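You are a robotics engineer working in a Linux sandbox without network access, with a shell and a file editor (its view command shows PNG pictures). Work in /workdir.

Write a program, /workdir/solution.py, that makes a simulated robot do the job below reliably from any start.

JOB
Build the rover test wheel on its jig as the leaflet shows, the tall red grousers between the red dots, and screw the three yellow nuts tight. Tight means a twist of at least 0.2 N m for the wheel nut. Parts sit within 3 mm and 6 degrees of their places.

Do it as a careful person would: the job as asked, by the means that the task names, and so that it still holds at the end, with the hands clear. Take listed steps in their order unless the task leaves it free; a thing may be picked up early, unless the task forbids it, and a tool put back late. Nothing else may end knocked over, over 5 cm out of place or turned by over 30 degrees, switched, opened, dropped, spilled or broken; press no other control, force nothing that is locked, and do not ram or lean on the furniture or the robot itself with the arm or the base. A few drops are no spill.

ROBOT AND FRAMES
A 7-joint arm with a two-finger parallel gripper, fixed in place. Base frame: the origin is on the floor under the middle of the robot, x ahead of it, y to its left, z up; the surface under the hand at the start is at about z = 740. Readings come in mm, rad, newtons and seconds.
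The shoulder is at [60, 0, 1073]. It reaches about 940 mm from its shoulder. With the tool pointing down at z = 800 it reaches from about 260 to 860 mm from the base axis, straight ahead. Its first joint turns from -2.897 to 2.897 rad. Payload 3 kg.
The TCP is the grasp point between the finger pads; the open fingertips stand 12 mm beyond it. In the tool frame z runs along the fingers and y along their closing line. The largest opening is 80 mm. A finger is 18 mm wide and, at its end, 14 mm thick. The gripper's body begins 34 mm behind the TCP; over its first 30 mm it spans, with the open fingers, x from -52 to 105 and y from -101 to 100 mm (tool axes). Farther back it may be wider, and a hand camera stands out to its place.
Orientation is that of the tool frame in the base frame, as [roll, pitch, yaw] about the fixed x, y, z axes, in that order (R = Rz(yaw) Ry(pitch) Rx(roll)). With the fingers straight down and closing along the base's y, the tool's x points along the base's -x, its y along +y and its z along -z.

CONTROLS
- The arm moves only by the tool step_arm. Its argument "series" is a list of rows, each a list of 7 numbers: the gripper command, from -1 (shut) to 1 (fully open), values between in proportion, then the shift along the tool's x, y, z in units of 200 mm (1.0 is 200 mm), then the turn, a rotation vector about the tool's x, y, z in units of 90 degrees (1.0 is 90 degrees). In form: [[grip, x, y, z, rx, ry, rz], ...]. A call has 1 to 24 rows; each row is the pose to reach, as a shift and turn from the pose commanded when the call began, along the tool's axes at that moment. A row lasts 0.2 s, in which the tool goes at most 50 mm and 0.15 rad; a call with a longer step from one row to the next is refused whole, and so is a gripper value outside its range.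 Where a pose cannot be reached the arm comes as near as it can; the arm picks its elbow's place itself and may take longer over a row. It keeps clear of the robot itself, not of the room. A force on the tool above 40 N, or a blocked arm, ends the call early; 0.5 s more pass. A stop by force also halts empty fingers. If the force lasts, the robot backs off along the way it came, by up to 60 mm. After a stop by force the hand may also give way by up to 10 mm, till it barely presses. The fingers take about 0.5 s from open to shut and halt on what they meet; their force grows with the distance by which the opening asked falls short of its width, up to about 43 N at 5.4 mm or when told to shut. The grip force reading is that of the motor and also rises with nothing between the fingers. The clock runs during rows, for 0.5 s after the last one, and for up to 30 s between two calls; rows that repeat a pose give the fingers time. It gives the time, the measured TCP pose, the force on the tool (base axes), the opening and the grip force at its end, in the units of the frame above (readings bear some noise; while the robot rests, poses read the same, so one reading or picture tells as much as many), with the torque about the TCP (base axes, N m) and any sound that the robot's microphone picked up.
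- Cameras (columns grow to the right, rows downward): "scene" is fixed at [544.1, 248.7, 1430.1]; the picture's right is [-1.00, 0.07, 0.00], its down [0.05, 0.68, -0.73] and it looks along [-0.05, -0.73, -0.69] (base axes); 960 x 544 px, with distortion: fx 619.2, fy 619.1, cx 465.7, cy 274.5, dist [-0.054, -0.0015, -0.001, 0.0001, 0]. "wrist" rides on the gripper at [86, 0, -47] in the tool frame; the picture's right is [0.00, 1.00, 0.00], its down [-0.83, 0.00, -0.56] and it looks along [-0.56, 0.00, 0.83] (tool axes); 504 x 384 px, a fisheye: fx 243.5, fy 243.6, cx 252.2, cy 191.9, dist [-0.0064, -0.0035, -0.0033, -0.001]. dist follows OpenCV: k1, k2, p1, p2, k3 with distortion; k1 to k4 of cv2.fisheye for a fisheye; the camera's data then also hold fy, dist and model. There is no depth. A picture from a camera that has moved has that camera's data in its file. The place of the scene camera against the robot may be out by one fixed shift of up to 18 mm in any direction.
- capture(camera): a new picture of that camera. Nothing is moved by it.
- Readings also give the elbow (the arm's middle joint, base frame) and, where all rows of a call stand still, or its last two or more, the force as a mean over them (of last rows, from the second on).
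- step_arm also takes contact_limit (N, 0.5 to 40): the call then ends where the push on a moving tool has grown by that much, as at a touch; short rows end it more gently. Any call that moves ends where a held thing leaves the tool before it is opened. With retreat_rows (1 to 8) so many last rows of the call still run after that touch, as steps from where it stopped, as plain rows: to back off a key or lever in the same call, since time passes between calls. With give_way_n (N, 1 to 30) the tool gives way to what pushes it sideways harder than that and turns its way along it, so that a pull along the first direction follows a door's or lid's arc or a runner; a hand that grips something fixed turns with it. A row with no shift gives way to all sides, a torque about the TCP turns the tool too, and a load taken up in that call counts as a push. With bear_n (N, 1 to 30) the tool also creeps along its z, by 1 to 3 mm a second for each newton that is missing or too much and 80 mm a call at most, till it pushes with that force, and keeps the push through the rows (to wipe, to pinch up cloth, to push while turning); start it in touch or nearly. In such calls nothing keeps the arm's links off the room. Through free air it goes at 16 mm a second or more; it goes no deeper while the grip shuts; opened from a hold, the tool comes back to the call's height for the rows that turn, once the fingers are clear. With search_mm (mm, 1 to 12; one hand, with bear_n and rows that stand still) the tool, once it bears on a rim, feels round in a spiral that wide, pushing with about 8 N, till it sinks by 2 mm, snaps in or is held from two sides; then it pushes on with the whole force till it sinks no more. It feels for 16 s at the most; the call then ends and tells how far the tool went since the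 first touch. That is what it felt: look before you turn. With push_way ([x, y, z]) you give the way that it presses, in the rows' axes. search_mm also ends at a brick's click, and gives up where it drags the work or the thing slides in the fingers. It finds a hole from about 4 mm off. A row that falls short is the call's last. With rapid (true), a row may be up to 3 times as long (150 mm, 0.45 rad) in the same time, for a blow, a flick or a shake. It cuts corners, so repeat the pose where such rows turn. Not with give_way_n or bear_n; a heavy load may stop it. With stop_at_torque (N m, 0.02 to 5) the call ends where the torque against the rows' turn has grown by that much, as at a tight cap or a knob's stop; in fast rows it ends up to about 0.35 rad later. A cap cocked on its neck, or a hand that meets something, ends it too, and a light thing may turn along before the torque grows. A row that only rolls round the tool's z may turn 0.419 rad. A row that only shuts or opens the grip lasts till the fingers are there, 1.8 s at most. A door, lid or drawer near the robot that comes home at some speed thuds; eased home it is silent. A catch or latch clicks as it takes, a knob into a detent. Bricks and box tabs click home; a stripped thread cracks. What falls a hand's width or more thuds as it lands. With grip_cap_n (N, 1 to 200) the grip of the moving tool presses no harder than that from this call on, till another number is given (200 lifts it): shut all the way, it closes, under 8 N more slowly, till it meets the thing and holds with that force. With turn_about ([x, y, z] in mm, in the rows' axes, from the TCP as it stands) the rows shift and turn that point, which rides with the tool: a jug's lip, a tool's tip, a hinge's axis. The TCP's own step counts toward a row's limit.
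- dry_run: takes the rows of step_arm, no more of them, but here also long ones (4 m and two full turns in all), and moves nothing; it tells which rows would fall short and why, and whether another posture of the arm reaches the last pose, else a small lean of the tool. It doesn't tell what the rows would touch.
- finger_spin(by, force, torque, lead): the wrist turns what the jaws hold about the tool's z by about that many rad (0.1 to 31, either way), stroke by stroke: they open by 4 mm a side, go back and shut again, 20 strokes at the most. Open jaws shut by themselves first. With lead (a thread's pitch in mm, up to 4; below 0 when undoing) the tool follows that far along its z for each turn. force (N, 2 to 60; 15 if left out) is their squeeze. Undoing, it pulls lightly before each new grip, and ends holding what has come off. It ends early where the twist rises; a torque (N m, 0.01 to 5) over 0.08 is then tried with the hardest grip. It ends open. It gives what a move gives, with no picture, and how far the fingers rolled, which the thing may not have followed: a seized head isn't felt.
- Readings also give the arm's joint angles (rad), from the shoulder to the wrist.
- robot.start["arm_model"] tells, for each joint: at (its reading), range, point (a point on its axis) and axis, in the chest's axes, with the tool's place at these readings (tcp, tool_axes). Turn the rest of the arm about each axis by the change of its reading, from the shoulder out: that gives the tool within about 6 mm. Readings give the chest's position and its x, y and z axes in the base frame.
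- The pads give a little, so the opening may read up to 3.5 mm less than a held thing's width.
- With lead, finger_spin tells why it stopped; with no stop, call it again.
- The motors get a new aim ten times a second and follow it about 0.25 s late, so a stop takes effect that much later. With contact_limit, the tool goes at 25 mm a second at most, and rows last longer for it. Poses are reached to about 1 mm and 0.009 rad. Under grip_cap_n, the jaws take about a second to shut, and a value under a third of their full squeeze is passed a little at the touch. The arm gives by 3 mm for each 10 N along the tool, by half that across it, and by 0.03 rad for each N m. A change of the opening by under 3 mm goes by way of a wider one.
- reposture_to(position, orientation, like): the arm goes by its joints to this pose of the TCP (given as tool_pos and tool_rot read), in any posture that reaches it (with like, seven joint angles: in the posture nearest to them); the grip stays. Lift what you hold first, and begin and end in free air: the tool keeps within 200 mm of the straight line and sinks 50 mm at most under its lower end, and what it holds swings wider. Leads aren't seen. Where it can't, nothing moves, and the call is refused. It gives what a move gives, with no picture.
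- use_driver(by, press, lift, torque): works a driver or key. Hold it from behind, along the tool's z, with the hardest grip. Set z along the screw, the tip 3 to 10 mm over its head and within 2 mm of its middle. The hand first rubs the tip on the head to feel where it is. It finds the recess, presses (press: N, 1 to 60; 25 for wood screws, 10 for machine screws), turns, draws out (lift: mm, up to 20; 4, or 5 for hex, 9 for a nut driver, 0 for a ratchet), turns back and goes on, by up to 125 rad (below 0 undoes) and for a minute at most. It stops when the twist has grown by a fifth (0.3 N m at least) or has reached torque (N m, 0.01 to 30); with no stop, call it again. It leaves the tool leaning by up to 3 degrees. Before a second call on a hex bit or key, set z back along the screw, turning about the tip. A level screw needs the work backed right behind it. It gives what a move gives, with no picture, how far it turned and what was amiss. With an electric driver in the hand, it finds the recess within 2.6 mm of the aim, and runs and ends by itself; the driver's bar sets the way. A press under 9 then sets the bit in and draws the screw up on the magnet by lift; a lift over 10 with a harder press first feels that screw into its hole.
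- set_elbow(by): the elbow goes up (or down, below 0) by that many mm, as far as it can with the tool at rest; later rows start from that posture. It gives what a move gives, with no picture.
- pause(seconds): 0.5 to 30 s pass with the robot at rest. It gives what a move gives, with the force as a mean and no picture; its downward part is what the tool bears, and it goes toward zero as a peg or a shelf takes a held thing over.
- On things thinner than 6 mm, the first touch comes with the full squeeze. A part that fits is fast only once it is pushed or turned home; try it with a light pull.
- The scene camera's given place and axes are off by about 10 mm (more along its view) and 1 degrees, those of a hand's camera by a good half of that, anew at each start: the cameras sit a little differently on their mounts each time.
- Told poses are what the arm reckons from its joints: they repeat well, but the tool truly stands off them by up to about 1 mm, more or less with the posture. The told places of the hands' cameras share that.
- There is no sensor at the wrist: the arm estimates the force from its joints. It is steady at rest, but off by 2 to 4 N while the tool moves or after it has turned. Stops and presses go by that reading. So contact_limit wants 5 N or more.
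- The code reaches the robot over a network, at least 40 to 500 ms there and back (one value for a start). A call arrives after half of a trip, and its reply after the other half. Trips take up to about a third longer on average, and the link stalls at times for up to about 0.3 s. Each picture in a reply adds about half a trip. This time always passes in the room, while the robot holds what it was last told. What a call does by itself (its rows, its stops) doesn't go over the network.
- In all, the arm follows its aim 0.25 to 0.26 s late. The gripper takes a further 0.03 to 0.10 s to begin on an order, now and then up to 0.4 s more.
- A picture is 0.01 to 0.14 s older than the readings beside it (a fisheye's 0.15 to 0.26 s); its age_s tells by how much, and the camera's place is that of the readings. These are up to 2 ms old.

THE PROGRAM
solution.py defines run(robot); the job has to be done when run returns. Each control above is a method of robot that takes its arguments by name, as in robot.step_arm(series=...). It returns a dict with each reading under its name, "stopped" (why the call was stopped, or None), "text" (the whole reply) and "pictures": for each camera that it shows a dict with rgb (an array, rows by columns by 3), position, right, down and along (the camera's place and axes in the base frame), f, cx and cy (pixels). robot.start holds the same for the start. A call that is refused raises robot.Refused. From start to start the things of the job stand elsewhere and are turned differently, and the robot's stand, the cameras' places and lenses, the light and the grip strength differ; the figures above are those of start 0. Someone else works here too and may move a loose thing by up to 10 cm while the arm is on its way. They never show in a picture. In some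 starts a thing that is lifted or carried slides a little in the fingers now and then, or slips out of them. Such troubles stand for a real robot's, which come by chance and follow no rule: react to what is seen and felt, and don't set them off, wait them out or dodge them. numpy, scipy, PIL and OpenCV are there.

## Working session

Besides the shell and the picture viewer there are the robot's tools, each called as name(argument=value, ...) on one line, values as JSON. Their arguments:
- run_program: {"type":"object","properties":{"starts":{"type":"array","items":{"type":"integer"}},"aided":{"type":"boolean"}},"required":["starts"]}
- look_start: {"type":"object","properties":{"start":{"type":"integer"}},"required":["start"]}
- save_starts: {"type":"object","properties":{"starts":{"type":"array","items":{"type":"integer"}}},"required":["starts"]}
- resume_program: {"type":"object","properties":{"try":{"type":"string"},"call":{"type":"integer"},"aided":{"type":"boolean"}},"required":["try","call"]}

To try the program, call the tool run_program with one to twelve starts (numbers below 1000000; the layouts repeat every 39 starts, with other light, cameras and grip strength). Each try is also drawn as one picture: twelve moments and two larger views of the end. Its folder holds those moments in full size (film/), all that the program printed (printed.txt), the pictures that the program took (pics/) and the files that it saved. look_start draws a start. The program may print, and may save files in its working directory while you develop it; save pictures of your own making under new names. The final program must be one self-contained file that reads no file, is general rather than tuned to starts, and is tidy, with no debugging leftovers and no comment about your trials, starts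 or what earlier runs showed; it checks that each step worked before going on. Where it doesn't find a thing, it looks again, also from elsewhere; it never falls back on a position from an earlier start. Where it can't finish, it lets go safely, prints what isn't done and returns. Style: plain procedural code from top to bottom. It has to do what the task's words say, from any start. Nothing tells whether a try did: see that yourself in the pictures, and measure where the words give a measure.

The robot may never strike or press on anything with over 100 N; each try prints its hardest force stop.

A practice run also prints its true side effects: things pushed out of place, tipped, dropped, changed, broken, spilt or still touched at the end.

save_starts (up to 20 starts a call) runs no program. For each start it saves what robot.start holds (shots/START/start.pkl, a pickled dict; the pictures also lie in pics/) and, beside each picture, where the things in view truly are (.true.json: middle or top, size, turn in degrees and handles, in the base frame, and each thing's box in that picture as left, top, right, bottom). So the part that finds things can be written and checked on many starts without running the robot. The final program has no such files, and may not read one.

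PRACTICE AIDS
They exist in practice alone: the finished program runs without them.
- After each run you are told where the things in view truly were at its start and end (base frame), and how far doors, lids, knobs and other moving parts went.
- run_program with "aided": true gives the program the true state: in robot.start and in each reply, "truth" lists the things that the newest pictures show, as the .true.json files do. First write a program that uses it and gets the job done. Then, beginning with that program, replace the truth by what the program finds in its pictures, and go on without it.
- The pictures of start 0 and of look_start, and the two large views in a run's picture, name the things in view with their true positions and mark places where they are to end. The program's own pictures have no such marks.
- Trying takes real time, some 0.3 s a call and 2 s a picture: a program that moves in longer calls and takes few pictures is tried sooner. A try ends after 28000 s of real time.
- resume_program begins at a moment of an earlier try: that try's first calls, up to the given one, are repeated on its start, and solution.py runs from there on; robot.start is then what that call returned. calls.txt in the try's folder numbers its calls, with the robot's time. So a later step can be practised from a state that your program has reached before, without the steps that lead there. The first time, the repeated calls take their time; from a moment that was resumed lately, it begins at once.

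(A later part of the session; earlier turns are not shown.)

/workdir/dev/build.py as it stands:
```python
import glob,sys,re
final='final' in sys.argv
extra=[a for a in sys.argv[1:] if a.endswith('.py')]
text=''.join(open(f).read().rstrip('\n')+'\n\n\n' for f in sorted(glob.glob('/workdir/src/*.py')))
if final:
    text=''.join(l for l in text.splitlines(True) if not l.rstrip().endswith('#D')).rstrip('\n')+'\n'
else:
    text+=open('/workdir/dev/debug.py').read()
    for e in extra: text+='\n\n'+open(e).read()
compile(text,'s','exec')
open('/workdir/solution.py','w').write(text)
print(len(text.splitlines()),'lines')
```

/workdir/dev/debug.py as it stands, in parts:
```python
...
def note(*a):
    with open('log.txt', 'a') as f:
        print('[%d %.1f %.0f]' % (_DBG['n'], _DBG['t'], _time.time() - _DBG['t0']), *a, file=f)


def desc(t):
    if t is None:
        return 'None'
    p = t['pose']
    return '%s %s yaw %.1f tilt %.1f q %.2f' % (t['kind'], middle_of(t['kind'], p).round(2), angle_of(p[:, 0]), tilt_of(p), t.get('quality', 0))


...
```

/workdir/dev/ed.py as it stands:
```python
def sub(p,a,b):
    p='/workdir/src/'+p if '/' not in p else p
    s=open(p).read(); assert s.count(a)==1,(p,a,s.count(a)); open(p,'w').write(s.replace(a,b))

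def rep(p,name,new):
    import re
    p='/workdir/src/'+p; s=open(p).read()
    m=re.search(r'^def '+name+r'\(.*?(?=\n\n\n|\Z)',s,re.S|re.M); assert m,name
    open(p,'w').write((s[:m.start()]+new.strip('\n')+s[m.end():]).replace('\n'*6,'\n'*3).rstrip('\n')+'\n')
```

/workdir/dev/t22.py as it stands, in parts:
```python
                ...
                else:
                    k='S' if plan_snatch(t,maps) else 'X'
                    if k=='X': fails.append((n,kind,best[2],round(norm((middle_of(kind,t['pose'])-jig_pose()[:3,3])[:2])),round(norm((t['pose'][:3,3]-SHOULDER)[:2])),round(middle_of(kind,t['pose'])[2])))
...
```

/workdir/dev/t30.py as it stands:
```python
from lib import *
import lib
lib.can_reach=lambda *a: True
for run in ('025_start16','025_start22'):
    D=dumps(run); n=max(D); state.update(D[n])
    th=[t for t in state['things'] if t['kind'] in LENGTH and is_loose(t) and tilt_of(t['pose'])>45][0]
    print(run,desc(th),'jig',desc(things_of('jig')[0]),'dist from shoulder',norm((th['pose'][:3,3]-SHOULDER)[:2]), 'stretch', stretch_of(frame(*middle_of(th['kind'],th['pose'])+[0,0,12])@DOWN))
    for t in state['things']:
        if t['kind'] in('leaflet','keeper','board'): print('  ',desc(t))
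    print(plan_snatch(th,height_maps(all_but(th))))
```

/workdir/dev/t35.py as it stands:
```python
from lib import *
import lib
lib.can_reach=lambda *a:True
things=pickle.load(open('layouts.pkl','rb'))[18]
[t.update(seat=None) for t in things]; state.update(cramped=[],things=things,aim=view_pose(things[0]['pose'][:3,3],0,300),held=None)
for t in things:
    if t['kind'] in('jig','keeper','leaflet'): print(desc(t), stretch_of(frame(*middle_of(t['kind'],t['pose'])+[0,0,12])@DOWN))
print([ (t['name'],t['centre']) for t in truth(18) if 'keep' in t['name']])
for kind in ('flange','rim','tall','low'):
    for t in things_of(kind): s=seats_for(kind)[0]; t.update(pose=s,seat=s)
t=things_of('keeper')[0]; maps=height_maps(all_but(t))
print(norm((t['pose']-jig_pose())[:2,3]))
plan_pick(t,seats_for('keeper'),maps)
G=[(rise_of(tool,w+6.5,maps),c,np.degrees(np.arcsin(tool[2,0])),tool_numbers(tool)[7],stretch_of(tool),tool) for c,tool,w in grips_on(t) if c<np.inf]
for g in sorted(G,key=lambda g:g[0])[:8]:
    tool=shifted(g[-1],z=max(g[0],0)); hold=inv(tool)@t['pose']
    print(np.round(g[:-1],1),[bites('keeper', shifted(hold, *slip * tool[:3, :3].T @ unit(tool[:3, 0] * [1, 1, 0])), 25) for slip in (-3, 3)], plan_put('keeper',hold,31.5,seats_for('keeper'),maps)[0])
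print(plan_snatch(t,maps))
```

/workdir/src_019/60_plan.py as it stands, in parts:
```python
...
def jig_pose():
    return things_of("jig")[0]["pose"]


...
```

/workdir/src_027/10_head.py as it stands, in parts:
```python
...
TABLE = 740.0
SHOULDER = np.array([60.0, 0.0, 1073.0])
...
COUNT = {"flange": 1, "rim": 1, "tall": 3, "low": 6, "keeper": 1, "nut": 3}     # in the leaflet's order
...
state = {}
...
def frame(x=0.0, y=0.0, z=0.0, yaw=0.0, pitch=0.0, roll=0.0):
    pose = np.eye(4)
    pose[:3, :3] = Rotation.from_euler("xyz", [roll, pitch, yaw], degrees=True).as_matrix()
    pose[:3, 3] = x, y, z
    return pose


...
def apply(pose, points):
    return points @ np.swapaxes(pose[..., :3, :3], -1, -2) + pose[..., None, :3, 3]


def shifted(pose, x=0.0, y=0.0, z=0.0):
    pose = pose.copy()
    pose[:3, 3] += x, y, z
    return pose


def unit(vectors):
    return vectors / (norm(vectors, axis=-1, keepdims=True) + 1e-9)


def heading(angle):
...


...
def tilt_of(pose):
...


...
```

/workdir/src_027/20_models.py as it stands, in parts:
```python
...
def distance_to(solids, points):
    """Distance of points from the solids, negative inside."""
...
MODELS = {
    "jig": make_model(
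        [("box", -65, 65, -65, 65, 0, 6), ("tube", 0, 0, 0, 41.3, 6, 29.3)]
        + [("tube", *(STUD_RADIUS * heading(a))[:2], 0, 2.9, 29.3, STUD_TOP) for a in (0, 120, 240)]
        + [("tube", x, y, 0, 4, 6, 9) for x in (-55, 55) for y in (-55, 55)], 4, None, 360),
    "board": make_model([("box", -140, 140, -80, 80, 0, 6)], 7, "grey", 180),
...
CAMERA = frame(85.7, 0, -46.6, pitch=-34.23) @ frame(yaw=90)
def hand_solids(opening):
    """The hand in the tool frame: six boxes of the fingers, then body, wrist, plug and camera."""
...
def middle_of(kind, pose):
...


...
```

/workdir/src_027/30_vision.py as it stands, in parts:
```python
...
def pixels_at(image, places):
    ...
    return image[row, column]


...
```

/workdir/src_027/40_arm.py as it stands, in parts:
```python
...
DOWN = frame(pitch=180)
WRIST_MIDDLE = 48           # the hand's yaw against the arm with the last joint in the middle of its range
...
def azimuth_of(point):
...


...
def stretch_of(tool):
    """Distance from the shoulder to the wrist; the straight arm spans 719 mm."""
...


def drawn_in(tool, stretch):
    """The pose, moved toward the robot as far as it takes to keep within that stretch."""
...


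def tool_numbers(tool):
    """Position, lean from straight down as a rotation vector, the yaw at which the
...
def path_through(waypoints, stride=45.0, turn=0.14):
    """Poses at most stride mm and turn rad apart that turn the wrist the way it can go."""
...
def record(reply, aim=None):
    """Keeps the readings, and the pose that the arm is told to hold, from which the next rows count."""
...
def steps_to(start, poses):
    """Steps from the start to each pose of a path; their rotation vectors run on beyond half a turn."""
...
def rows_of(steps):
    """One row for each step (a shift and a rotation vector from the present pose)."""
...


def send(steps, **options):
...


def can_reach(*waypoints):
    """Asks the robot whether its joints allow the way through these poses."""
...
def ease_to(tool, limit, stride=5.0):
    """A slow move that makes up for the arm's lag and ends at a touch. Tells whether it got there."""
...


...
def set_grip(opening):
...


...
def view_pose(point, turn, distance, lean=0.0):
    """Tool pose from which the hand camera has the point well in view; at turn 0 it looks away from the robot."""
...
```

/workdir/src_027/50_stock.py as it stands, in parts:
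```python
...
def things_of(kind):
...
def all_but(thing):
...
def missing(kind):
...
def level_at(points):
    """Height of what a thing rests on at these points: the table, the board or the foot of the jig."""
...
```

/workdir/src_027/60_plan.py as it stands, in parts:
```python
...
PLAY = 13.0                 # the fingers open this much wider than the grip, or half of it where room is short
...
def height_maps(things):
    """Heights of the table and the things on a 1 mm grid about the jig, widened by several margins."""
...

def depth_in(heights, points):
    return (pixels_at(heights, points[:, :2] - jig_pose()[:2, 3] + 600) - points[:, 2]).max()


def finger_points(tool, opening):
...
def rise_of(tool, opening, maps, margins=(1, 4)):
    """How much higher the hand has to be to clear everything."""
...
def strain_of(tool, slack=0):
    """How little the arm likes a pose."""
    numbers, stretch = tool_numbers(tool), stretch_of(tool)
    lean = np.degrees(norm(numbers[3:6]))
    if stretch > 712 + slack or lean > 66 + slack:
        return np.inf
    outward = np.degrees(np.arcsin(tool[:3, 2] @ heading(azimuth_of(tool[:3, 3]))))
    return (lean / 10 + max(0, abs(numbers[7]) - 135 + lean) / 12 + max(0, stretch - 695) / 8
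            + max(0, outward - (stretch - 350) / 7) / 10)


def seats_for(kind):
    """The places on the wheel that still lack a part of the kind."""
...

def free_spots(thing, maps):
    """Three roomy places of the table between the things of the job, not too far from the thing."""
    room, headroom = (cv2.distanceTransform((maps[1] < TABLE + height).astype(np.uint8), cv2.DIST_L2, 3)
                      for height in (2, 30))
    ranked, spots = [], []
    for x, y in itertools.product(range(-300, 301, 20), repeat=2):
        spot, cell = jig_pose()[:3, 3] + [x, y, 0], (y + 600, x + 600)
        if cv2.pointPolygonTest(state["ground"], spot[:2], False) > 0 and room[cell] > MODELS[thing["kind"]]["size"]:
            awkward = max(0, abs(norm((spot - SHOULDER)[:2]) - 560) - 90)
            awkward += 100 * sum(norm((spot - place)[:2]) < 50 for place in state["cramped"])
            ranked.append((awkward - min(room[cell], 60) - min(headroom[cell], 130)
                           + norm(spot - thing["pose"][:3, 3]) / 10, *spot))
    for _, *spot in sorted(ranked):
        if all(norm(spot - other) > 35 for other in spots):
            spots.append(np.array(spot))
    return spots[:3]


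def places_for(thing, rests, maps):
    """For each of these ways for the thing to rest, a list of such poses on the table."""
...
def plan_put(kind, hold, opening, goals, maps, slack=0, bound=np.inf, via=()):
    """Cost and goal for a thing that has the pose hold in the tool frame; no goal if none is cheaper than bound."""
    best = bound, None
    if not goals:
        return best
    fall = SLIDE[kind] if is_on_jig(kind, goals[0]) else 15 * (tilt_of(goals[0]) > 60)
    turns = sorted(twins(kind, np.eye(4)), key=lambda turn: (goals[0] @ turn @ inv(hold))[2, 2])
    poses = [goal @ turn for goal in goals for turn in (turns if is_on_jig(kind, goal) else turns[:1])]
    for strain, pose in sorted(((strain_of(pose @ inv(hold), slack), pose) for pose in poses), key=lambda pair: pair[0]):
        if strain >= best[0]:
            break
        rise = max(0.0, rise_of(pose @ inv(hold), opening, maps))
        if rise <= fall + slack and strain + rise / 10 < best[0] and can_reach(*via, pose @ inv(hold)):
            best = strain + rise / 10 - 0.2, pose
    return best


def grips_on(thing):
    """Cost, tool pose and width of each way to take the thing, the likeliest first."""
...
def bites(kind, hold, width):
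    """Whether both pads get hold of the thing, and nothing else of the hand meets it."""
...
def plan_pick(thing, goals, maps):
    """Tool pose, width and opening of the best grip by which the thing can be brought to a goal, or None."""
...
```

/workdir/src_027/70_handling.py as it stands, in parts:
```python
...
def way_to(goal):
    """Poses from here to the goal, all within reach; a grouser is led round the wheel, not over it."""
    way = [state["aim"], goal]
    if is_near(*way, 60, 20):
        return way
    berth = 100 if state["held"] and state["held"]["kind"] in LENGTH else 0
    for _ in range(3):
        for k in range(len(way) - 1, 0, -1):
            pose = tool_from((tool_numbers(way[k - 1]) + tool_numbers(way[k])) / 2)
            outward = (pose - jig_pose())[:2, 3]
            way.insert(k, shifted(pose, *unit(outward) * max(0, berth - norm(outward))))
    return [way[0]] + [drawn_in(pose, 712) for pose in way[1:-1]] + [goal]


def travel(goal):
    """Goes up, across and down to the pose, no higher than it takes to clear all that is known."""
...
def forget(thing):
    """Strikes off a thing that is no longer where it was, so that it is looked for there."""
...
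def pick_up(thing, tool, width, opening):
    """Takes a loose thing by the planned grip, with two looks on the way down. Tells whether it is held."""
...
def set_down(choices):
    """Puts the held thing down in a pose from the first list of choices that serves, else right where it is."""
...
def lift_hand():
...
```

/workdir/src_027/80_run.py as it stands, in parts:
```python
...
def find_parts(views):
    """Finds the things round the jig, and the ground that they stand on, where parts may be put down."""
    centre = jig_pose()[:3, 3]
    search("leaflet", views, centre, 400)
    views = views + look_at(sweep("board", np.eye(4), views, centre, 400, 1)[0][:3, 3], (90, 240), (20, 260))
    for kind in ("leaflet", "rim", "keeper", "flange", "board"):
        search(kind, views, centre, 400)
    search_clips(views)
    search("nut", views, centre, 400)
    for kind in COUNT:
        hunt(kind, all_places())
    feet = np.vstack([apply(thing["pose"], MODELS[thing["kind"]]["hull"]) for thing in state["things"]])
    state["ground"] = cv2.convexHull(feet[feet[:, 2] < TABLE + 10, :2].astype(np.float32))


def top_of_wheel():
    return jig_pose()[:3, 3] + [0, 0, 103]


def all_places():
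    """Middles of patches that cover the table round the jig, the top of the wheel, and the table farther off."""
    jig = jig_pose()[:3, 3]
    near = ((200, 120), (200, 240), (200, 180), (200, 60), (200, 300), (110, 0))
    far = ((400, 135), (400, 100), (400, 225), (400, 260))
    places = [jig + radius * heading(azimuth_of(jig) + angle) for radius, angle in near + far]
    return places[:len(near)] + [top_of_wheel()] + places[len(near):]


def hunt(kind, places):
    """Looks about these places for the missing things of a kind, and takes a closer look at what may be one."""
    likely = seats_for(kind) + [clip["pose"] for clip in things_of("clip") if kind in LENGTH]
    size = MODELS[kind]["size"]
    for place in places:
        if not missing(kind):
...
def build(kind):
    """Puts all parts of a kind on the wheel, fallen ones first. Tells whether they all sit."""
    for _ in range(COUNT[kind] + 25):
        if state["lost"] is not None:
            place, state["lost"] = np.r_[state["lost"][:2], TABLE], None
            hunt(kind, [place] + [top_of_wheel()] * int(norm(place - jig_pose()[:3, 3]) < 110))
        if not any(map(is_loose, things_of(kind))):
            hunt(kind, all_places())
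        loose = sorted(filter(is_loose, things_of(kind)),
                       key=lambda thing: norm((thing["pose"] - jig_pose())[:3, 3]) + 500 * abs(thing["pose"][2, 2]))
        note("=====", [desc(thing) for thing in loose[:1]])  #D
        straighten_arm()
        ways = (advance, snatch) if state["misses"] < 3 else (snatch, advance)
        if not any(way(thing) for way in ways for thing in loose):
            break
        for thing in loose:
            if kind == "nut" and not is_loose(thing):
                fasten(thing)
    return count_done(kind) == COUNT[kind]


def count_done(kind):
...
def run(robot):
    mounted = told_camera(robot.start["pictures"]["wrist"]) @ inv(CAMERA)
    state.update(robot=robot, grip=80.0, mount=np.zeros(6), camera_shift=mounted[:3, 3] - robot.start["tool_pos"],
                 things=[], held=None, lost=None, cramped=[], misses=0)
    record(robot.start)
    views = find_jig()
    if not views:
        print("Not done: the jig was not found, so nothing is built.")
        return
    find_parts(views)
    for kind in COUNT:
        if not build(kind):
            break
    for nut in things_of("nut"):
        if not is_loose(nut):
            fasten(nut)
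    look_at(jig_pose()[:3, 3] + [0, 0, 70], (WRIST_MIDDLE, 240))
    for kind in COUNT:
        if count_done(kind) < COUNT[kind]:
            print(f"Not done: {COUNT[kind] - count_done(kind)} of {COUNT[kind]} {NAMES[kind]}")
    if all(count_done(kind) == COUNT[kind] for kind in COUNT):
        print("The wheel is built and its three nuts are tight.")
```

```bash
cd /workdir/dev; cat >> t35.py <<'E'
for c,tool,w in sorted(grips_on(t),key=lambda g:stretch_of(g[1]))[:6]: print(c,stretch_of(tool),np.degrees(np.arcsin(tool[2,0])),tool_numbers(tool)[7],rise_of(tool,38,maps))
p=apply(t['pose'],np.array([0,0,19.2]))[0]
for lean in (40,45,50,55,60,65):
    for side in (1,-1):
        tool=frame(*p,yaw=azimuth_of(p)+(90+90*side))@DOWN@frame(pitch=-side*lean)
        if stretch_of(tool)>800: tool=frame(*p,yaw=azimuth_of(p)+(90+90*side))@DOWN@frame(pitch=side*lean)
        r=max(0,rise_of(tool,38,maps)); tool=shifted(tool,z=r); hold=inv(tool)@t['pose']
        print(lean,side,'stretch %.0f rise %.1f'%(stretch_of(tool),r),tool_numbers(tool)[7],[bites('keeper', shifted(hold, *slip * tool[:3, :3].T @ unit(tool[:3, 0] * [1, 1, 0])), 25) for slip in (-3, 3)], plan_put('keeper',hold,38,seats_for('keeper'),maps)[0])
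L=pickle.load(open('layouts.pkl','rb'))
print(sorted([(round(stretch_of(frame(*middle_of(t['kind'],t['pose'])+[0,0,12])@DOWN)),n,t['kind']) for n in L for t in L[n] if t['kind'] in COUNT],reverse=True)[:25])
E
python3 t35.py | tail -19; grep -A14 "plan keeper" ../runs/019_start18/log.txt | cut -c1-170
```

```text
inf 712.356703593968 -49.99999993171754 -64.50103109158405 61.85718739009678
inf 712.356703593968 49.99999993171754 115.49896890841592 61.85718739009678
inf 712.4906060286379 49.99999993171754 151.93111857673904 57.84696473531119
inf 712.490606028638 -49.99999993171754 -28.06888142326099 57.8469647353113
inf 712.6129039164952 -44.99999994270422 -46.295406957874434 54.562194467826544
inf 712.6129039164953 44.99999994270422 133.70459304212557 54.562194467826544
40 1 stretch 715 rise 0.0 132.0 [np.True_, np.True_] inf
40 -1 stretch 713 rise 7.5 -48.0 [np.True_, np.True_] 3.940739300859664
45 1 stretch 697 rise 54.7 132.0 [0, 0] 4.415317119758834
45 -1 stretch 697 rise 54.7 -48.0 [0, 0] 4.29999999363604
50 1 stretch 691 rise 73.2 132.0 [0, 0] 5.187389839005858
50 -1 stretch 691 rise 73.2 -48.0 [0, 0] 4.799999993472964
55 1 stretch 686 rise 92.2 132.0 [0, 0] 5.9330154774504456
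55 -1 stretch 686 rise 92.2 -48.0 [0, 0] 5.299999993285741
60 1 stretch 683 rise 111.5 132.0 [0, 0] 6.650351874636804
60 -1 stretch 683 rise 111.5 -48.0 [0, 0] 5.799999993071798
65 1 stretch 681 rise 131.1 132.0 [0, 0] 7.337653344468946
65 -1 stretch 681 rise 131.1 -48.0 [0, 0] 6.362802626093927
[(802, 18, 'keeper'), (778, 15, 'keeper'), (766, 15, 'low'), (760, 8, 'keeper'), (759, 20, 'keeper'), (755, 13, 'flange'), (754, 34, 'low'), (754, 15, 'low'), (752, 8, 'flange'), (751, 15, 'tall'), (749, 36, 'flange'), (746, 12, 'low'), (744, 34, 'flange'), (738, 24, 'flange'), (737, 1, 'low'), (734, 24, 'keeper'), (734, 13, 'keeper'), (732, 34, 'low'), (730, 37, 'low'), (729, 21, 'low'), (727, 5, 'low'), (725, 7, 'keeper'), (721, 13, 'low'), (720, 34, 'tall'), (720, 12, 'low')]
[258 418.7 567] plan keeper [393.56 814.06 747.68] yaw -5.3 tilt 0.1 q 0.00 cost 11.1 [ 25.  45. 116. 710.]
[259 423.6 571]     . [392.9, 814.8, 835.0] F [-1.4, 1.4, -1.4] op 38.5 0.1 q [ 1.2  1.2 -0.1  1.  -0.5  0.2 -2.4]  
[260 424.4 573]     . [392.9, 814.7, 834.9] F [-1.0, 1.4, -1.5] op 38.5 0.0 q [ 1.2  1.2 -0.1  1.  -0.5  0.2 -2.4]  
[261 424.4 574]   TRUE folded orange t-shirt [161.0, 1007.0, 769.0] yaw -44.0 tilt 0 in tool [ -29.8 -300.6   62.3]
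[261 424.4 574] confirm keeper [393.25 818.13 747.25] yaw -5.1 tilt 0.1 q 0.84 [-0.68  4.03 -0.42  0.13]
[262 427.5 577]     . [393.6, 818.5, 786.4] F [0.1, 0.6, 0.2] op 38.5 0.0 q [ 1.2  1.4 -0.1  0.8 -0.4  0.2 -2.4]  
[263 428.3 578]     . [393.5, 818.5, 786.3] F [0.1, 0.4, 0.3] op 38.5 0.0 q [ 1.2  1.4 -0.1  0.8 -0.4  0.2 -2.4]  
[264 428.3 579] confirm keeper [393.25 818.16 746.79] yaw -5.2 tilt 0.1 q 0.86 [ 0.01  0.03 -0.46 -0.06]
[265 430.9 582]     . [393.7, 818.3, 759.1] F [-0.8, -1.0, 4.0] op 38.5 0.1 q [ 1.2  1.5 -0.1  0.7 -0.4  0.2 -2.4]  
[265 430.9 582] at grip [ 1.21  0.3  -0.71 -0.01  0.04  0.21]
[266 431.9 583]     . [393.8, 818.1, 759.3] F [1.6, -1.5, 4.9] op 25.0 22.3 q [ 1.2  1.5 -0.1  0.7 -0.4  0.2 -2.4]  
[267 437.1 590]     . [440.1, 530.3, 878.0] F [0.3, -0.2, -4.2] op 25.0 22.0 q [ 1.9  0.8 -0.9  1.9 -0.4  0.6 -1.3]  
[268 438.1 591]     . [440.2, 530.3, 877.7] F [0.9, -0.5, -3.6] op 25.0 22.0 q [ 1.8  0.8 -0.9  1.9 -0.4  0.6 -1.3]  
[269 438.9 592]     . [440.2, 530.3, 877.7] F [1.0, -0.5, -3.4] op 25.0 21.7 q [ 1.8  0.8 -0.9  1.9 -0.4  0.6 -1.3]  
[270 438.9 593]   TRUE keeper disc [440.0, 531.0, 867.0] yaw 75.0 tilt 0 in tool [-7.9 -0.6  7.3]
```

```bash
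cd /workdir && python3 - <<'E'
exec(open('dev/ed.py').read())
sub('60_plan.py','if stretch > 712 + slack or','if stretch > 715 + slack or')
sub('70_handling.py','drawn_in(pose, 712)','drawn_in(pose, 715)')
rep('60_plan.py','free_spots','''
def room_map(maps, height):
    """Distance of each cell from anything that is at least that high."""
    return cv2.distanceTransform((maps[1] < TABLE + height).astype(np.uint8), cv2.DIST_L2, 3)


def awkwardness(spots, maps):
    """How hard it is for the hand to work at these places of the table."""
    reach = np.maximum(0, abs(norm((spots - SHOULDER)[:, :2], axis=1) - 560) - 90)
    tried = sum(100 * (norm((spots - place)[:, :2], axis=1) < 50) for place in state["cramped"])
    room, headroom = (cells_at(room_map(maps, height), spots) for height in (2, 30))
    return reach + tried - np.minimum(room, 60) - np.minimum(headroom, 130)


def free_spots(thing, maps):
    """Three roomy places of the table between the things of the job, not too far from the thing."""
    grid = jig_pose()[:3, 3] + [(x, y, 0) for x, y in itertools.product(range(-300, 301, 20), repeat=2)]
    grid = grid[cells_at(room_map(maps, 2), grid) > MODELS[thing["kind"]]["size"]]
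    spots = []
    for spot in grid[np.argsort(awkwardness(grid, maps) + norm(grid - thing["pose"][:3, 3], axis=1) / 10)]:
        if cv2.pointPolygonTest(state["ground"], spot[:2], False) > 0 and all(norm(spot - s) > 35 for s in spots):
            spots.append(spot)
    return spots[:3]
''')
rep('60_plan.py','depth_in','''
def cells_at(grid, points):
    return pixels_at(grid, points[:, :2] - jig_pose()[:2, 3] + 600)


def depth_in(heights, points):
    return (cells_at(heights, points) - points[:, 2]).max()
''')
sub('60_plan.py','''        if rise <= fall + slack and strain + rise / 10 < best[0] and can_reach(*via, pose @ inv(hold)):
            best = strain + rise / 10 - 0.2, pose
''','''        if rise <= fall + slack and strain + rise / 10 < best[0]:
            if can_reach(*via, pose @ inv(hold)):
                best = strain + rise / 10 - 0.2, pose
            elif via and not can_reach(*via):
                break
''')
rep('60_plan.py','plan_snatch','''
def points_near(place, things):
    points = np.vstack([apply(thing["pose"], MODELS[thing["kind"]]["skin"][::7]) for thing in things])
    return points[norm(points - place, axis=1) < 280]


def is_clear(tool, shift, opening, points):
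    """Whether the hand misses the points all along a shift."""
    return all(distance_to(hand_solids(opening), apply(inv(tool), points - share * shift)).min() > 1
               for share in np.linspace(0, 1, 9))


def way_in(tool, opening, maps, points):
    """The pose in free air from which the hand can come to this one, if need be under the wheel; or None."""
    back = -80 * unit(tool[:3, 2] * [1, 1, 0.3])
    outside = shifted(tool, *back)
    if (strain_of(tool) < np.inf and rise_of(outside, opening, maps, (4, 4)) < 0
            and is_clear(tool, back, opening, points) and can_reach(outside, tool)):
        return outside
    return None


def plan_snatch(thing, maps):
    """Tool pose, the pose to come from, and the opening to take hold of a thing anyhow; or None."""
    middle = middle_of(thing["kind"], thing["pose"])
    skin, around = apply(thing["pose"], MODELS[thing["kind"]]["skin"]), points_near(middle, state["things"])
    grips = []
    for yaw, lean, short, rise in itertools.product(range(0, 360, 15), range(-30, 46, 15), range(-18, 19, 9), (0, 4, 9)):
        tool = frame(*middle, yaw) @ frame(short) @ DOWN @ frame(pitch=lean)
        opening = 2 * abs(apply(inv(tool), skin)[:, 1]).max() + PLAY
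        tips = finger_points(tool, opening)[::5]
        tool = shifted(tool, z=rise + max(0, (level_at(tips) + 1.5 - tips[:, 2]).max()))
        x, _, z = apply(inv(tool), skin).T
        bite = ((abs(x) < 8) & (z < 10)).mean()
        if bite > 0.03 and opening < 80:
            grips.append((strain_of(tool) + opening / 10 - 30 * min(bite, 0.3), tool, opening))
    for cost, tool, opening in sorted(grips, key=lambda grip: grip[0]):
        outside = way_in(tool, opening, maps, around)
        if outside is not None:
            note("plan", desc(thing), "cost %.1f" % cost, np.array([99, opening, np.degrees(np.arcsin(tool[2, 0])), tool_numbers(tool)[7], stretch_of(tool)]).round())  #D
            return tool, outside, opening
    return None


def plan_drag(thing, maps):
    """Tool pose with a fingertip just over a thing, the pose to come from, the opening,
    and the shift that draws the thing toward the open table; or None."""
    middle, own = middle_of(thing["kind"], thing["pose"]), height_maps([thing])[1]
    body, around = apply(thing["pose"], MODELS[thing["kind"]]["body"]), points_near(middle, all_but(thing))
    shifts = np.array([60 * heading(angle) for angle in range(0, 360, 20)])
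    swept = body + shifts[:, None, None] * np.linspace(0.1, 1, 10)[:, None, None]
    blocked = sum((distance_to(MODELS[other["kind"]]["solids"], apply(inv(other["pose"]), swept)) < 0).mean((1, 2))
                  for other in all_but(thing))
    shifts = shifts[np.argsort(awkwardness(middle + shifts, maps) + 2000 * blocked)[:4]]
    touches = []
    for spot, yaw, lean, (opening, side) in itertools.product(
            body[:14], range(0, 360, 15), (-40, -20, 0, 20, 40), ((0, 0), (80, -47), (80, 47))):
        tool = frame(*spot, yaw) @ DOWN @ frame(pitch=lean) @ frame(0, side, -12)
        touches.append((strain_of(tool) + opening / 40 + norm(spot - middle) / 10, tool, opening))
    for cost, tool, opening in sorted(touches, key=lambda touch: touch[0]):
        tool = shifted(tool, z=depth_in(own, finger_points(tool, opening)))
        shift = next((shift for shift in shifts if is_clear(tool, shift, opening, around)
                      and strain_of(shifted(tool, *shift)) < np.inf), None)
        outside = None if shift is None else way_in(shifted(tool, z=5), opening, maps, around)
        if outside is not None:
            note("plan", desc(thing), "cost %.1f" % cost, np.array([88, opening, np.degrees(np.arcsin(tool[2, 0])), tool_numbers(tool)[7], stretch_of(tool), *shift[:2]]).round())  #D
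            return shifted(tool, z=5), outside, opening, shift
    return None
''')
s=open('src/70_handling.py').read()
s+='''

def drag(thing):
    """Draws a thing that can't be gripped where it is along under a fingertip, to be looked at afresh.
    Tells whether there was a way to try."""
    touch, state["misses"] = plan_drag(thing, height_maps(all_but(thing))), 0
    if not touch:
        return False
    tool, outside, state["grip"], shift = touch
    note("DRAG2")  #D
    if travel(outside):
        if ease_to(tool, 7, 3):
            ease_to(shifted(tool, z=-8), 5, 1)
            path = path_through([state["aim"], shifted(state["aim"], *shift)], 4)
            send(steps_to(state["aim"], path[:1] * 3 + path), bear_n=6, push_way=(-tool[2, :3]).tolist())
        ease_to(shifted(state["tool"], z=8), 25)
        ease_to(shifted(state["aim"], *(outside - tool)[:3, 3]), 12)
        thing["pose"] = shifted(thing["pose"], *shift)
        forget(thing)
    return True
'''
open('src/70_handling.py','w').write(s)
rep('80_run.py','top_of_wheel','')
rep('80_run.py','all_places','''
def all_places():
    """Middles of patches that cover the top of the wheel and the table round the jig;
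    first comes the place where something was lost, if any, and then the patches nearest to it."""
    jig = jig_pose()[:3, 3]
    near = ((200, 120), (200, 240), (200, 180), (200, 60), (200, 300), (110, 0))
    far = ((400, 135), (400, 100), (400, 225), (400, 260))
    near, far = ([jig + radius * heading(azimuth_of(jig) + angle) for radius, angle in ring] for ring in (near, far))
    near.append(jig + [0, 0, 103])
    if state["lost"] is None:
        return near + far
    lost = np.r_[state["lost"][:2], TABLE]
    return sorted([lost] + near, key=lambda place: norm(place - lost)) + far
''')
sub('80_run.py','''        if state["lost"] is not None:
            place, state["lost"] = np.r_[state["lost"][:2], TABLE], None
            hunt(kind, [place] + [top_of_wheel()] * int(norm(place - jig_pose()[:3, 3]) < 110))
        if not any(map(is_loose, things_of(kind))):
            hunt(kind, all_places())
''','''        if state["lost"] is not None or not any(map(is_loose, things_of(kind))):
            hunt(kind, all_places())
            state["lost"] = None
''')
sub('80_run.py','''(advance, snatch) if state["misses"] < 3 else (snatch, advance)''','''(advance, snatch, drag) if state["misses"] < 3 else (snatch, drag, advance)''')
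sub('80_run.py','''(WRIST_MIDDLE, 240))''','''(WRIST_MIDDLE, 240, 20))''')
sub('/workdir/dev/t22.py',"k='S' if plan_snatch(t,maps) else 'X'","k='S' if plan_snatch(t,maps) else 'D' if plan_drag(t,maps) else 'X'")
sub('/workdir/dev/debug.py','< 2700','< 4500')
E
cd dev; sed -i 's/print(plan_snatch(th,height_maps(all_but(th))))/t0=time.time(); plan_drag(th,height_maps(all_but(th))); print(time.time()-t0)/' t30.py; cat >> t30.py <<'E'
p=jig_pose()[:3,3]+[0,0,70]
for l in (-20,20): print(l,(view_pose(p,48,240,l)@CAMERA)[:3,3]-p)
E
python3 t30.py; sed -i 's/^print(plan_snatch(t,maps))/t0=time.time(); plan_drag(t,maps); print(time.time()-t0); sys.exit()/' t35.py; python3 t35.py | tail -12
```

```text
025_start16 tall [449.69 658.07 742.65] yaw 49.2 tilt 90.0 q 0.00 jig jig [368.83 602.45 791.69] yaw 45.7 tilt 0.0 q 0.00 dist from shoulder 750.8286370060059 stretch 685.8985061870011
   leaflet [577.09 799.61 874.27] yaw 45.5 tilt 30.0 q 0.00
   keeper [256.28 739.54 747.71] yaw 26.6 tilt 0.1 q 0.00
   board [526.29 469.38 741.54] yaw 43.1 tilt 0.1 q 0.00
79.06895232200623
025_start22 low [507.61 583.84 743.15] yaw 62.3 tilt 90.0 q 0.00 jig jig [475.71 495.57 791.73] yaw 44.9 tilt 0.0 q 0.00 dist from shoulder 719.7178973845265 stretch 657.0957787003897
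   leaflet [674.01 695.73 874.24] yaw 44.7 tilt 30.0 q 0.00
   keeper [363.51 701.42 747.73] yaw 99.8 tilt 0.1 q 0.00
   board [579.88 318.92 741.8 ] yaw 35.9 tilt 0.0 q 0.00
plan low [507.61 583.84 743.15] yaw 62.3 tilt 90.0 q 0.00 cost 4.9 [ 88.  80.  20. -17. 689. -46.  39.]
14.43806767463684
-20 [  22.37 -159.03  178.35]
20 [  1.17  -8.29 239.85]
286.853865089105
plan keeper [393.   818.   748.25] yaw -5.7 tilt 0.0 q 0.00 cost 13.9 [ 25.  38.  45. 116. 713.]
[ -3.9   9.3  45.  115.8 713.4] [np.True_, np.True_] 4.501231059117325
[ -3.7  10.   40.  133.7 714.8] [np.True_, np.True_] inf
[  7.5   6.5 -40.  -46.3 714.8] [np.True_, np.True_] 4.08536652103202
[ 18.4   6.8 -45.  -64.2 713.4] [0, 0] 4.880160786652652
[ 44.3   6.9 -45.  -28.4 713.9] [0, 0] 4.299999999365618
[ 44.3  12.3  45.  151.6 713.9] [0, 0] 5.757982504266698
[ 54.6   6.7 -45.  -46.3 712.6] [0, 0] 4.299999999365618
[ 54.6  10.6  45.  133.7 712.6] [0, 0] 4.545118044379634
plan keeper [393.   818.   748.25] yaw -5.7 tilt 0.0 q 0.00 cost 5.9 [ 88.   0. -40. -57. 700. -46. -39.]
0.7175917625427246
```

```bash
cd /workdir && python3 - <<'E'
exec(open('dev/ed.py').read())
sub('60_plan.py','''    touches = []
    for spot, yaw, lean, (opening, side) in itertools.product(
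            body[:14], range(0, 360, 15), (-40, -20, 0, 20, 40), ((0, 0), (80, -47), (80, 47))):
''','''    hull = apply(thing["pose"], MODELS[thing["kind"]]["hull"])
    spots = [middle] + [hull[np.argsort(hull @ heading(angle))[:len(hull) // 12]].mean(0) for angle in range(0, 360, 45)]
    touches = []
    for spot, yaw, lean, (opening, side) in itertools.product(
            spots, range(0, 360, 15), (-40, -20, -8, 0, 8, 20, 40), ((0, 0), (80, -47), (80, 47))):
''')
sub('60_plan.py','''    for cost, tool, opening in sorted(touches, key=lambda touch: touch[0]):
        tool = shifted(tool, z=depth_in(own, finger_points(tool, opening)))
''','''    for cost, tool, opening in sorted(touches, key=lambda touch: touch[0]):
        tool = shifted(tool, z=depth_in(own, finger_points(tool, opening)))
        if cost == np.inf or not is_clear(tool, np.zeros(3), opening, around[::10]):
            continue
''')
E
cd dev; python3 t30.py | grep -v "^   "
```

```text
025_start16 tall [449.69 658.07 742.65] yaw 49.2 tilt 90.0 q 0.00 jig jig [368.83 602.45 791.69] yaw 45.7 tilt 0.0 q 0.00 dist from shoulder 750.8286370060059 stretch 685.8985061870011
plan tall [449.69 658.07 742.65] yaw 49.2 tilt 90.0 q 0.00 cost 3.0 [ 88.   0.  -0. 119. 698.  56. -21.]
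0.9678089618682861
025_start22 low [507.61 583.84 743.15] yaw 62.3 tilt 90.0 q 0.00 jig jig [475.71 495.57 791.73] yaw 44.9 tilt 0.0 q 0.00 dist from shoulder 719.7178973845265 stretch 657.0957787003897
plan low [507.61 583.84 743.15] yaw 62.3 tilt 90.0 q 0.00 cost 4.0 [ 88.  80.  20. -17. 693. -46.  39.]
1.2373220920562744
-20 [  22.37 -159.03  178.35]
20 [  1.17  -8.29 239.85]
```

```bash
cd /workdir && cat > dev/x_drop3.py <<'E'
_move = move
_budget = dict(flange=1, rim=1, keeper=1, tall=1, low=1, nut=1)
_skip = {}
def move(*w, **o):
    h = state['held']
    if h and o.get('stride') == 35 and len(w) > 6 and _budget.get(h['kind'], 0) > 0 and tilt_of(h['pose']) < 5:
        rng = np.random.default_rng(int(abs(h['pose'][0, 3] * 1000)))
        if count_done(h['kind']) >= _skip.setdefault(h['kind'], rng.integers(COUNT[h['kind']])):
            _budget[h['kind']] -= 1
            poses = path_through([state['aim'], *w], 35, 0.148)
            k = rng.integers(4, len(poses) - 3)
            start = state['aim']
            first = max(0, k - 18)
            while first > 0:
                n = min(first, 20)
                send(steps_to(start, poses[:n])); start = poses[n - 1]; poses = poses[n:]; first -= n; k -= n
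            rows = rows_of(steps_to(start, poses[:k + 3]))
            for r in rows[k:]:
                r[0] = (state['width'] + 24) / 40 - 1
            record(state['robot'].step_arm(series=rows))
            note('PRACTICE DROP', h['kind'], k, len(poses))
            set_grip(0)
            return False
    return _move(*w, **o)
E
cat > dev/x_dragtest.py <<'E'
def build(kind):
    if kind == 'flange':
        drag(things_of('keeper')[0]); hunt('keeper', all_places())
        for kind in ('low', 'nut'):
            _skip[kind] = 0
            t = things_of(kind)[0]
            maps = height_maps(all_but(t))
            ch = places_for(t, MODELS[kind]['rests'][:1], maps)
            if pick_up(t, *plan_pick(t, ch[0], maps)):
                set_down(ch)
            lift_hand()
            if not missing(kind): continue
            hunt(kind, all_places())
            for _ in range(2):
                drag(things_of(kind)[-1]); hunt(kind, all_places())
    return False
E
python3 dev/build.py dev/x_drop3.py dev/x_dragtest.py
```

```text
1758 lines
```

run_program(starts=[18,16,3], aided=true)

```text
start 18: the program ran to its end; ended at 638 s after 253 calls; force stops 2, the hardest at 40 N; side effects: none; picture: runs/028_start18/film.png
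truly, at the start (base frame, mm): hub flange middle [331.0, 406.0, 752.0], turned 37.0 degrees; slotted rim middle [122.0, 467.0, 765.0], turned -155.0 degrees; tall grouser middle [553.0, 358.0, 768.0], turned 63.0 degrees; low grouser middle [504.0, 377.0, 768.0], turned 63.0 degrees; low grouser middle [596.0, 329.0, 768.0], turned 63.0 degrees; tall grouser middle [630.0, 393.0, 768.0], turned 63.0 degrees; low grouser middle [535.0, 436.0, 768.0], turned 63.0 degrees; low grouser middle [581.0, 412.0, 768.0], turned 63.0 degrees; tall grouser middle [568.0, 501.0, 768.0], turned 63.0 degrees; low grouser middle [612.0, 472.0, 768.0], turned 63.0 degrees; low grouser middle [658.0, 448.0, 768.0], turned 63.0 degrees; keeper disc middle [393.0, 818.0, 748.0], turned 145.0 degrees; wheel nut middle [464.0, 328.0, 759.0], turned -84.0 degrees; wheel nut middle [509.0, 298.0, 759.0], turned -95.0 degrees; wheel nut middle [580.0, 250.0, 759.0], turned 11.0 degrees
truly, at the end (base frame, mm): hub flange middle [331.0, 406.0, 752.0], turned 37.0 degrees; slotted rim middle [122.0, 467.0, 765.0], turned -155.0 degrees; tall grouser middle [553.0, 358.0, 768.0], turned 63.0 degrees; low grouser middle [504.0, 377.0, 768.0], turned 63.0 degrees; low grouser middle [596.0, 329.0, 768.0], turned 63.0 degrees; tall grouser middle [630.0, 393.0, 768.0], turned 63.0 degrees; low grouser middle [535.0, 436.0, 768.0], turned 63.0 degrees; low grouser middle [581.0, 412.0, 768.0], turned 63.0 degrees; tall grouser middle [568.0, 501.0, 768.0], turned 63.0 degrees; low grouser middle [612.0, 472.0, 768.0], turned 63.0 degrees; low grouser middle [289.0, 574.0, 744.0], turned -163.0 degrees; keeper disc middle [385.0, 811.0, 748.0], turned 145.0 degrees; wheel nut middle [464.0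, 328.0, 759.0], turned -84.0 degrees; wheel nut middle [366.0, 448.0, 753.0], turned -74.0 degrees; wheel nut middle [580.0, 250.0, 759.0], turned 11.0 degrees; wheel leaflet middle [678.0, 680.0, 873.0], turned -49.0 degrees
Not done: 1 of 1 hub flange
Not done: 1 of 1 slotted rim
Not done: 3 of 3 tall grousers
Not done: 6 of 6 low grousers
Not done: 1 of 1 keeper disc
Not done: 3 of 3 tight wheel nuts

start 16: the program ran to its end; ended at 670 s after 259 calls; force stops 0; side effects: none; picture: runs/028_start16/film.png
truly, at the start (base frame, mm): hub flange middle [506.0, 663.0, 752.0], turned -58.0 degrees; slotted rim middle [198.0, 539.0, 765.0], turned -85.0 degrees; tall grouser middle [505.0, 450.0, 768.0], turned 42.0 degrees; low grouser middle [466.0, 484.0, 768.0], turned 42.0 degrees; low grouser middle [536.0, 408.0, 768.0], turned 42.0 degrees; tall grouser middle [590.0, 457.0, 768.0], turned 42.0 degrees; low grouser middle [515.0, 529.0, 768.0], turned 42.0 degrees; low grouser middle [550.0, 491.0, 768.0], turned 42.0 degrees; tall grouser middle [569.0, 578.0, 768.0], turned 42.0 degrees; low grouser middle [600.0, 536.0, 768.0], turned 42.0 degrees; low grouser middle [635.0, 498.0, 768.0], turned 42.0 degrees; keeper disc middle [257.0, 742.0, 748.0], turned 176.0 degrees; wheel nut middle [412.0, 439.0, 759.0], turned 132.0 degrees; wheel nut middle [449.0, 398.0, 759.0], turned 132.0 degrees; wheel nut middle [474.0, 350.0, 759.0], turned 52.0 degrees; parts board middle [526.0, 469.0, 748.0], turned -48.0 degrees
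truly, at the end (base frame, mm): hub flange middle [506.0, 663.0, 752.0], turned -58.0 degrees; slotted rim middle [198.0, 539.0, 765.0], turned -85.0 degrees; tall grouser middle [505.0, 450.0, 768.0], turned 42.0 degrees; low grouser middle [466.0, 484.0, 768.0], turned 42.0 degrees; low grouser middle [536.0, 407.0, 768.0], turned 42.0 degrees; tall grouser middle [589.0, 456.0, 768.0], turned 42.0 degrees; low grouser middle [515.0, 529.0, 768.0], turned 42.0 degrees; low grouser middle [550.0, 491.0, 768.0], turned 42.0 degrees; tall grouser middle [569.0, 578.0, 768.0], turned 42.0 degrees; low grouser middle [600.0, 536.0, 768.0], turned 42.0 degrees; low grouser middle [533.0, 428.0, 759.0], turned -175.0 degrees; keeper disc middle [247.0, 683.0, 748.0], turned 176.0 degrees; wheel nut middle [412.0, 439.0, 759.0], turned 132.0 degrees; wheel nut middle [325.0, 393.0, 753.0], turned 42.0 degrees; wheel nut middle [474.0, 349.0, 759.0], turned 52.0 degrees; wheel leaflet middle [593.0, 812.0, 873.0], turned -46.0 degrees
Not done: 1 of 1 hub flange
Not done: 1 of 1 slotted rim
Not done: 3 of 3 tall grousers
Not done: 6 of 6 low grousers
Not done: 1 of 1 keeper disc
Not done: 3 of 3 tight wheel nuts

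start 3: the program ran to its end; ended at 571 s after 223 calls; force stops 0; side effects: none; picture: runs/028_start3/film.png
truly, at the start (base frame, mm): hub flange middle [-2.0, 481.0, 752.0], turned -156.0 degrees; slotted rim middle [-208.0, 538.0, 765.0], turned -161.0 degrees; tall grouser middle [180.0, 595.0, 768.0], turned 84.0 degrees; low grouser middle [127.0, 594.0, 768.0], turned 84.0 degrees; low grouser middle [231.0, 584.0, 768.0], turned 84.0 degrees; tall grouser middle [238.0, 656.0, 768.0], turned 84.0 degrees; low grouser middle [134.0, 661.0, 768.0], turned 84.0 degrees; low grouser middle [186.0, 656.0, 768.0], turned 84.0 degrees; tall grouser middle [141.0, 733.0, 768.0], turned 84.0 degrees; low grouser middle [192.0, 723.0, 768.0], turned 84.0 degrees; low grouser middle [244.0, 718.0, 768.0], turned 84.0 degrees; keeper disc middle [-268.0, 698.0, 748.0], turned 78.0 degrees; wheel nut middle [98.0, 529.0, 759.0], turned 30.0 degrees; wheel nut middle [161.0, 505.0, 759.0], turned 9.0 degrees; wheel nut middle [227.0, 514.0, 759.0], turned 174.0 degrees; parts board middle [183.0, 623.0, 748.0], turned -6.0 degrees
truly, at the end (base frame, mm): hub flange middle [-3.0, 481.0, 752.0], turned -157.0 degrees; slotted rim middle [-208.0, 538.0, 765.0], turned -161.0 degrees; tall grouser middle [180.0, 595.0, 768.0], turned 84.0 degrees; low grouser middle [128.0, 594.0, 768.0], turned 84.0 degrees; low grouser middle [231.0, 584.0, 768.0], turned 84.0 degrees; tall grouser middle [238.0, 656.0, 768.0], turned 84.0 degrees; low grouser middle [134.0, 661.0, 768.0], turned 84.0 degrees; low grouser middle [186.0, 656.0, 768.0], turned 84.0 degrees; tall grouser middle [141.0, 733.0, 768.0], turned 84.0 degrees; low grouser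 middle [193.0, 723.0, 768.0], turned 84.0 degrees; low grouser middle [59.0, 461.0, 744.0], turned 87.0 degrees; keeper disc middle [-209.0, 700.0, 748.0], turned 78.0 degrees; wheel nut middle [69.0, 533.0, 751.0], turned 71.0 degrees; wheel nut middle [161.0, 505.0, 759.0], turned 10.0 degrees; wheel nut middle [227.0, 513.0, 759.0], turned 174.0 degrees; wheel leaflet middle [49.0, 910.0, 873.0], turned 5.0 degrees
Not done: 1 of 1 hub flange
Not done: 1 of 1 slotted rim
Not done: 3 of 3 tall grousers
Not done: 6 of 6 low grousers
Not done: 1 of 1 keeper disc
Not done: 3 of 3 tight wheel nuts
```

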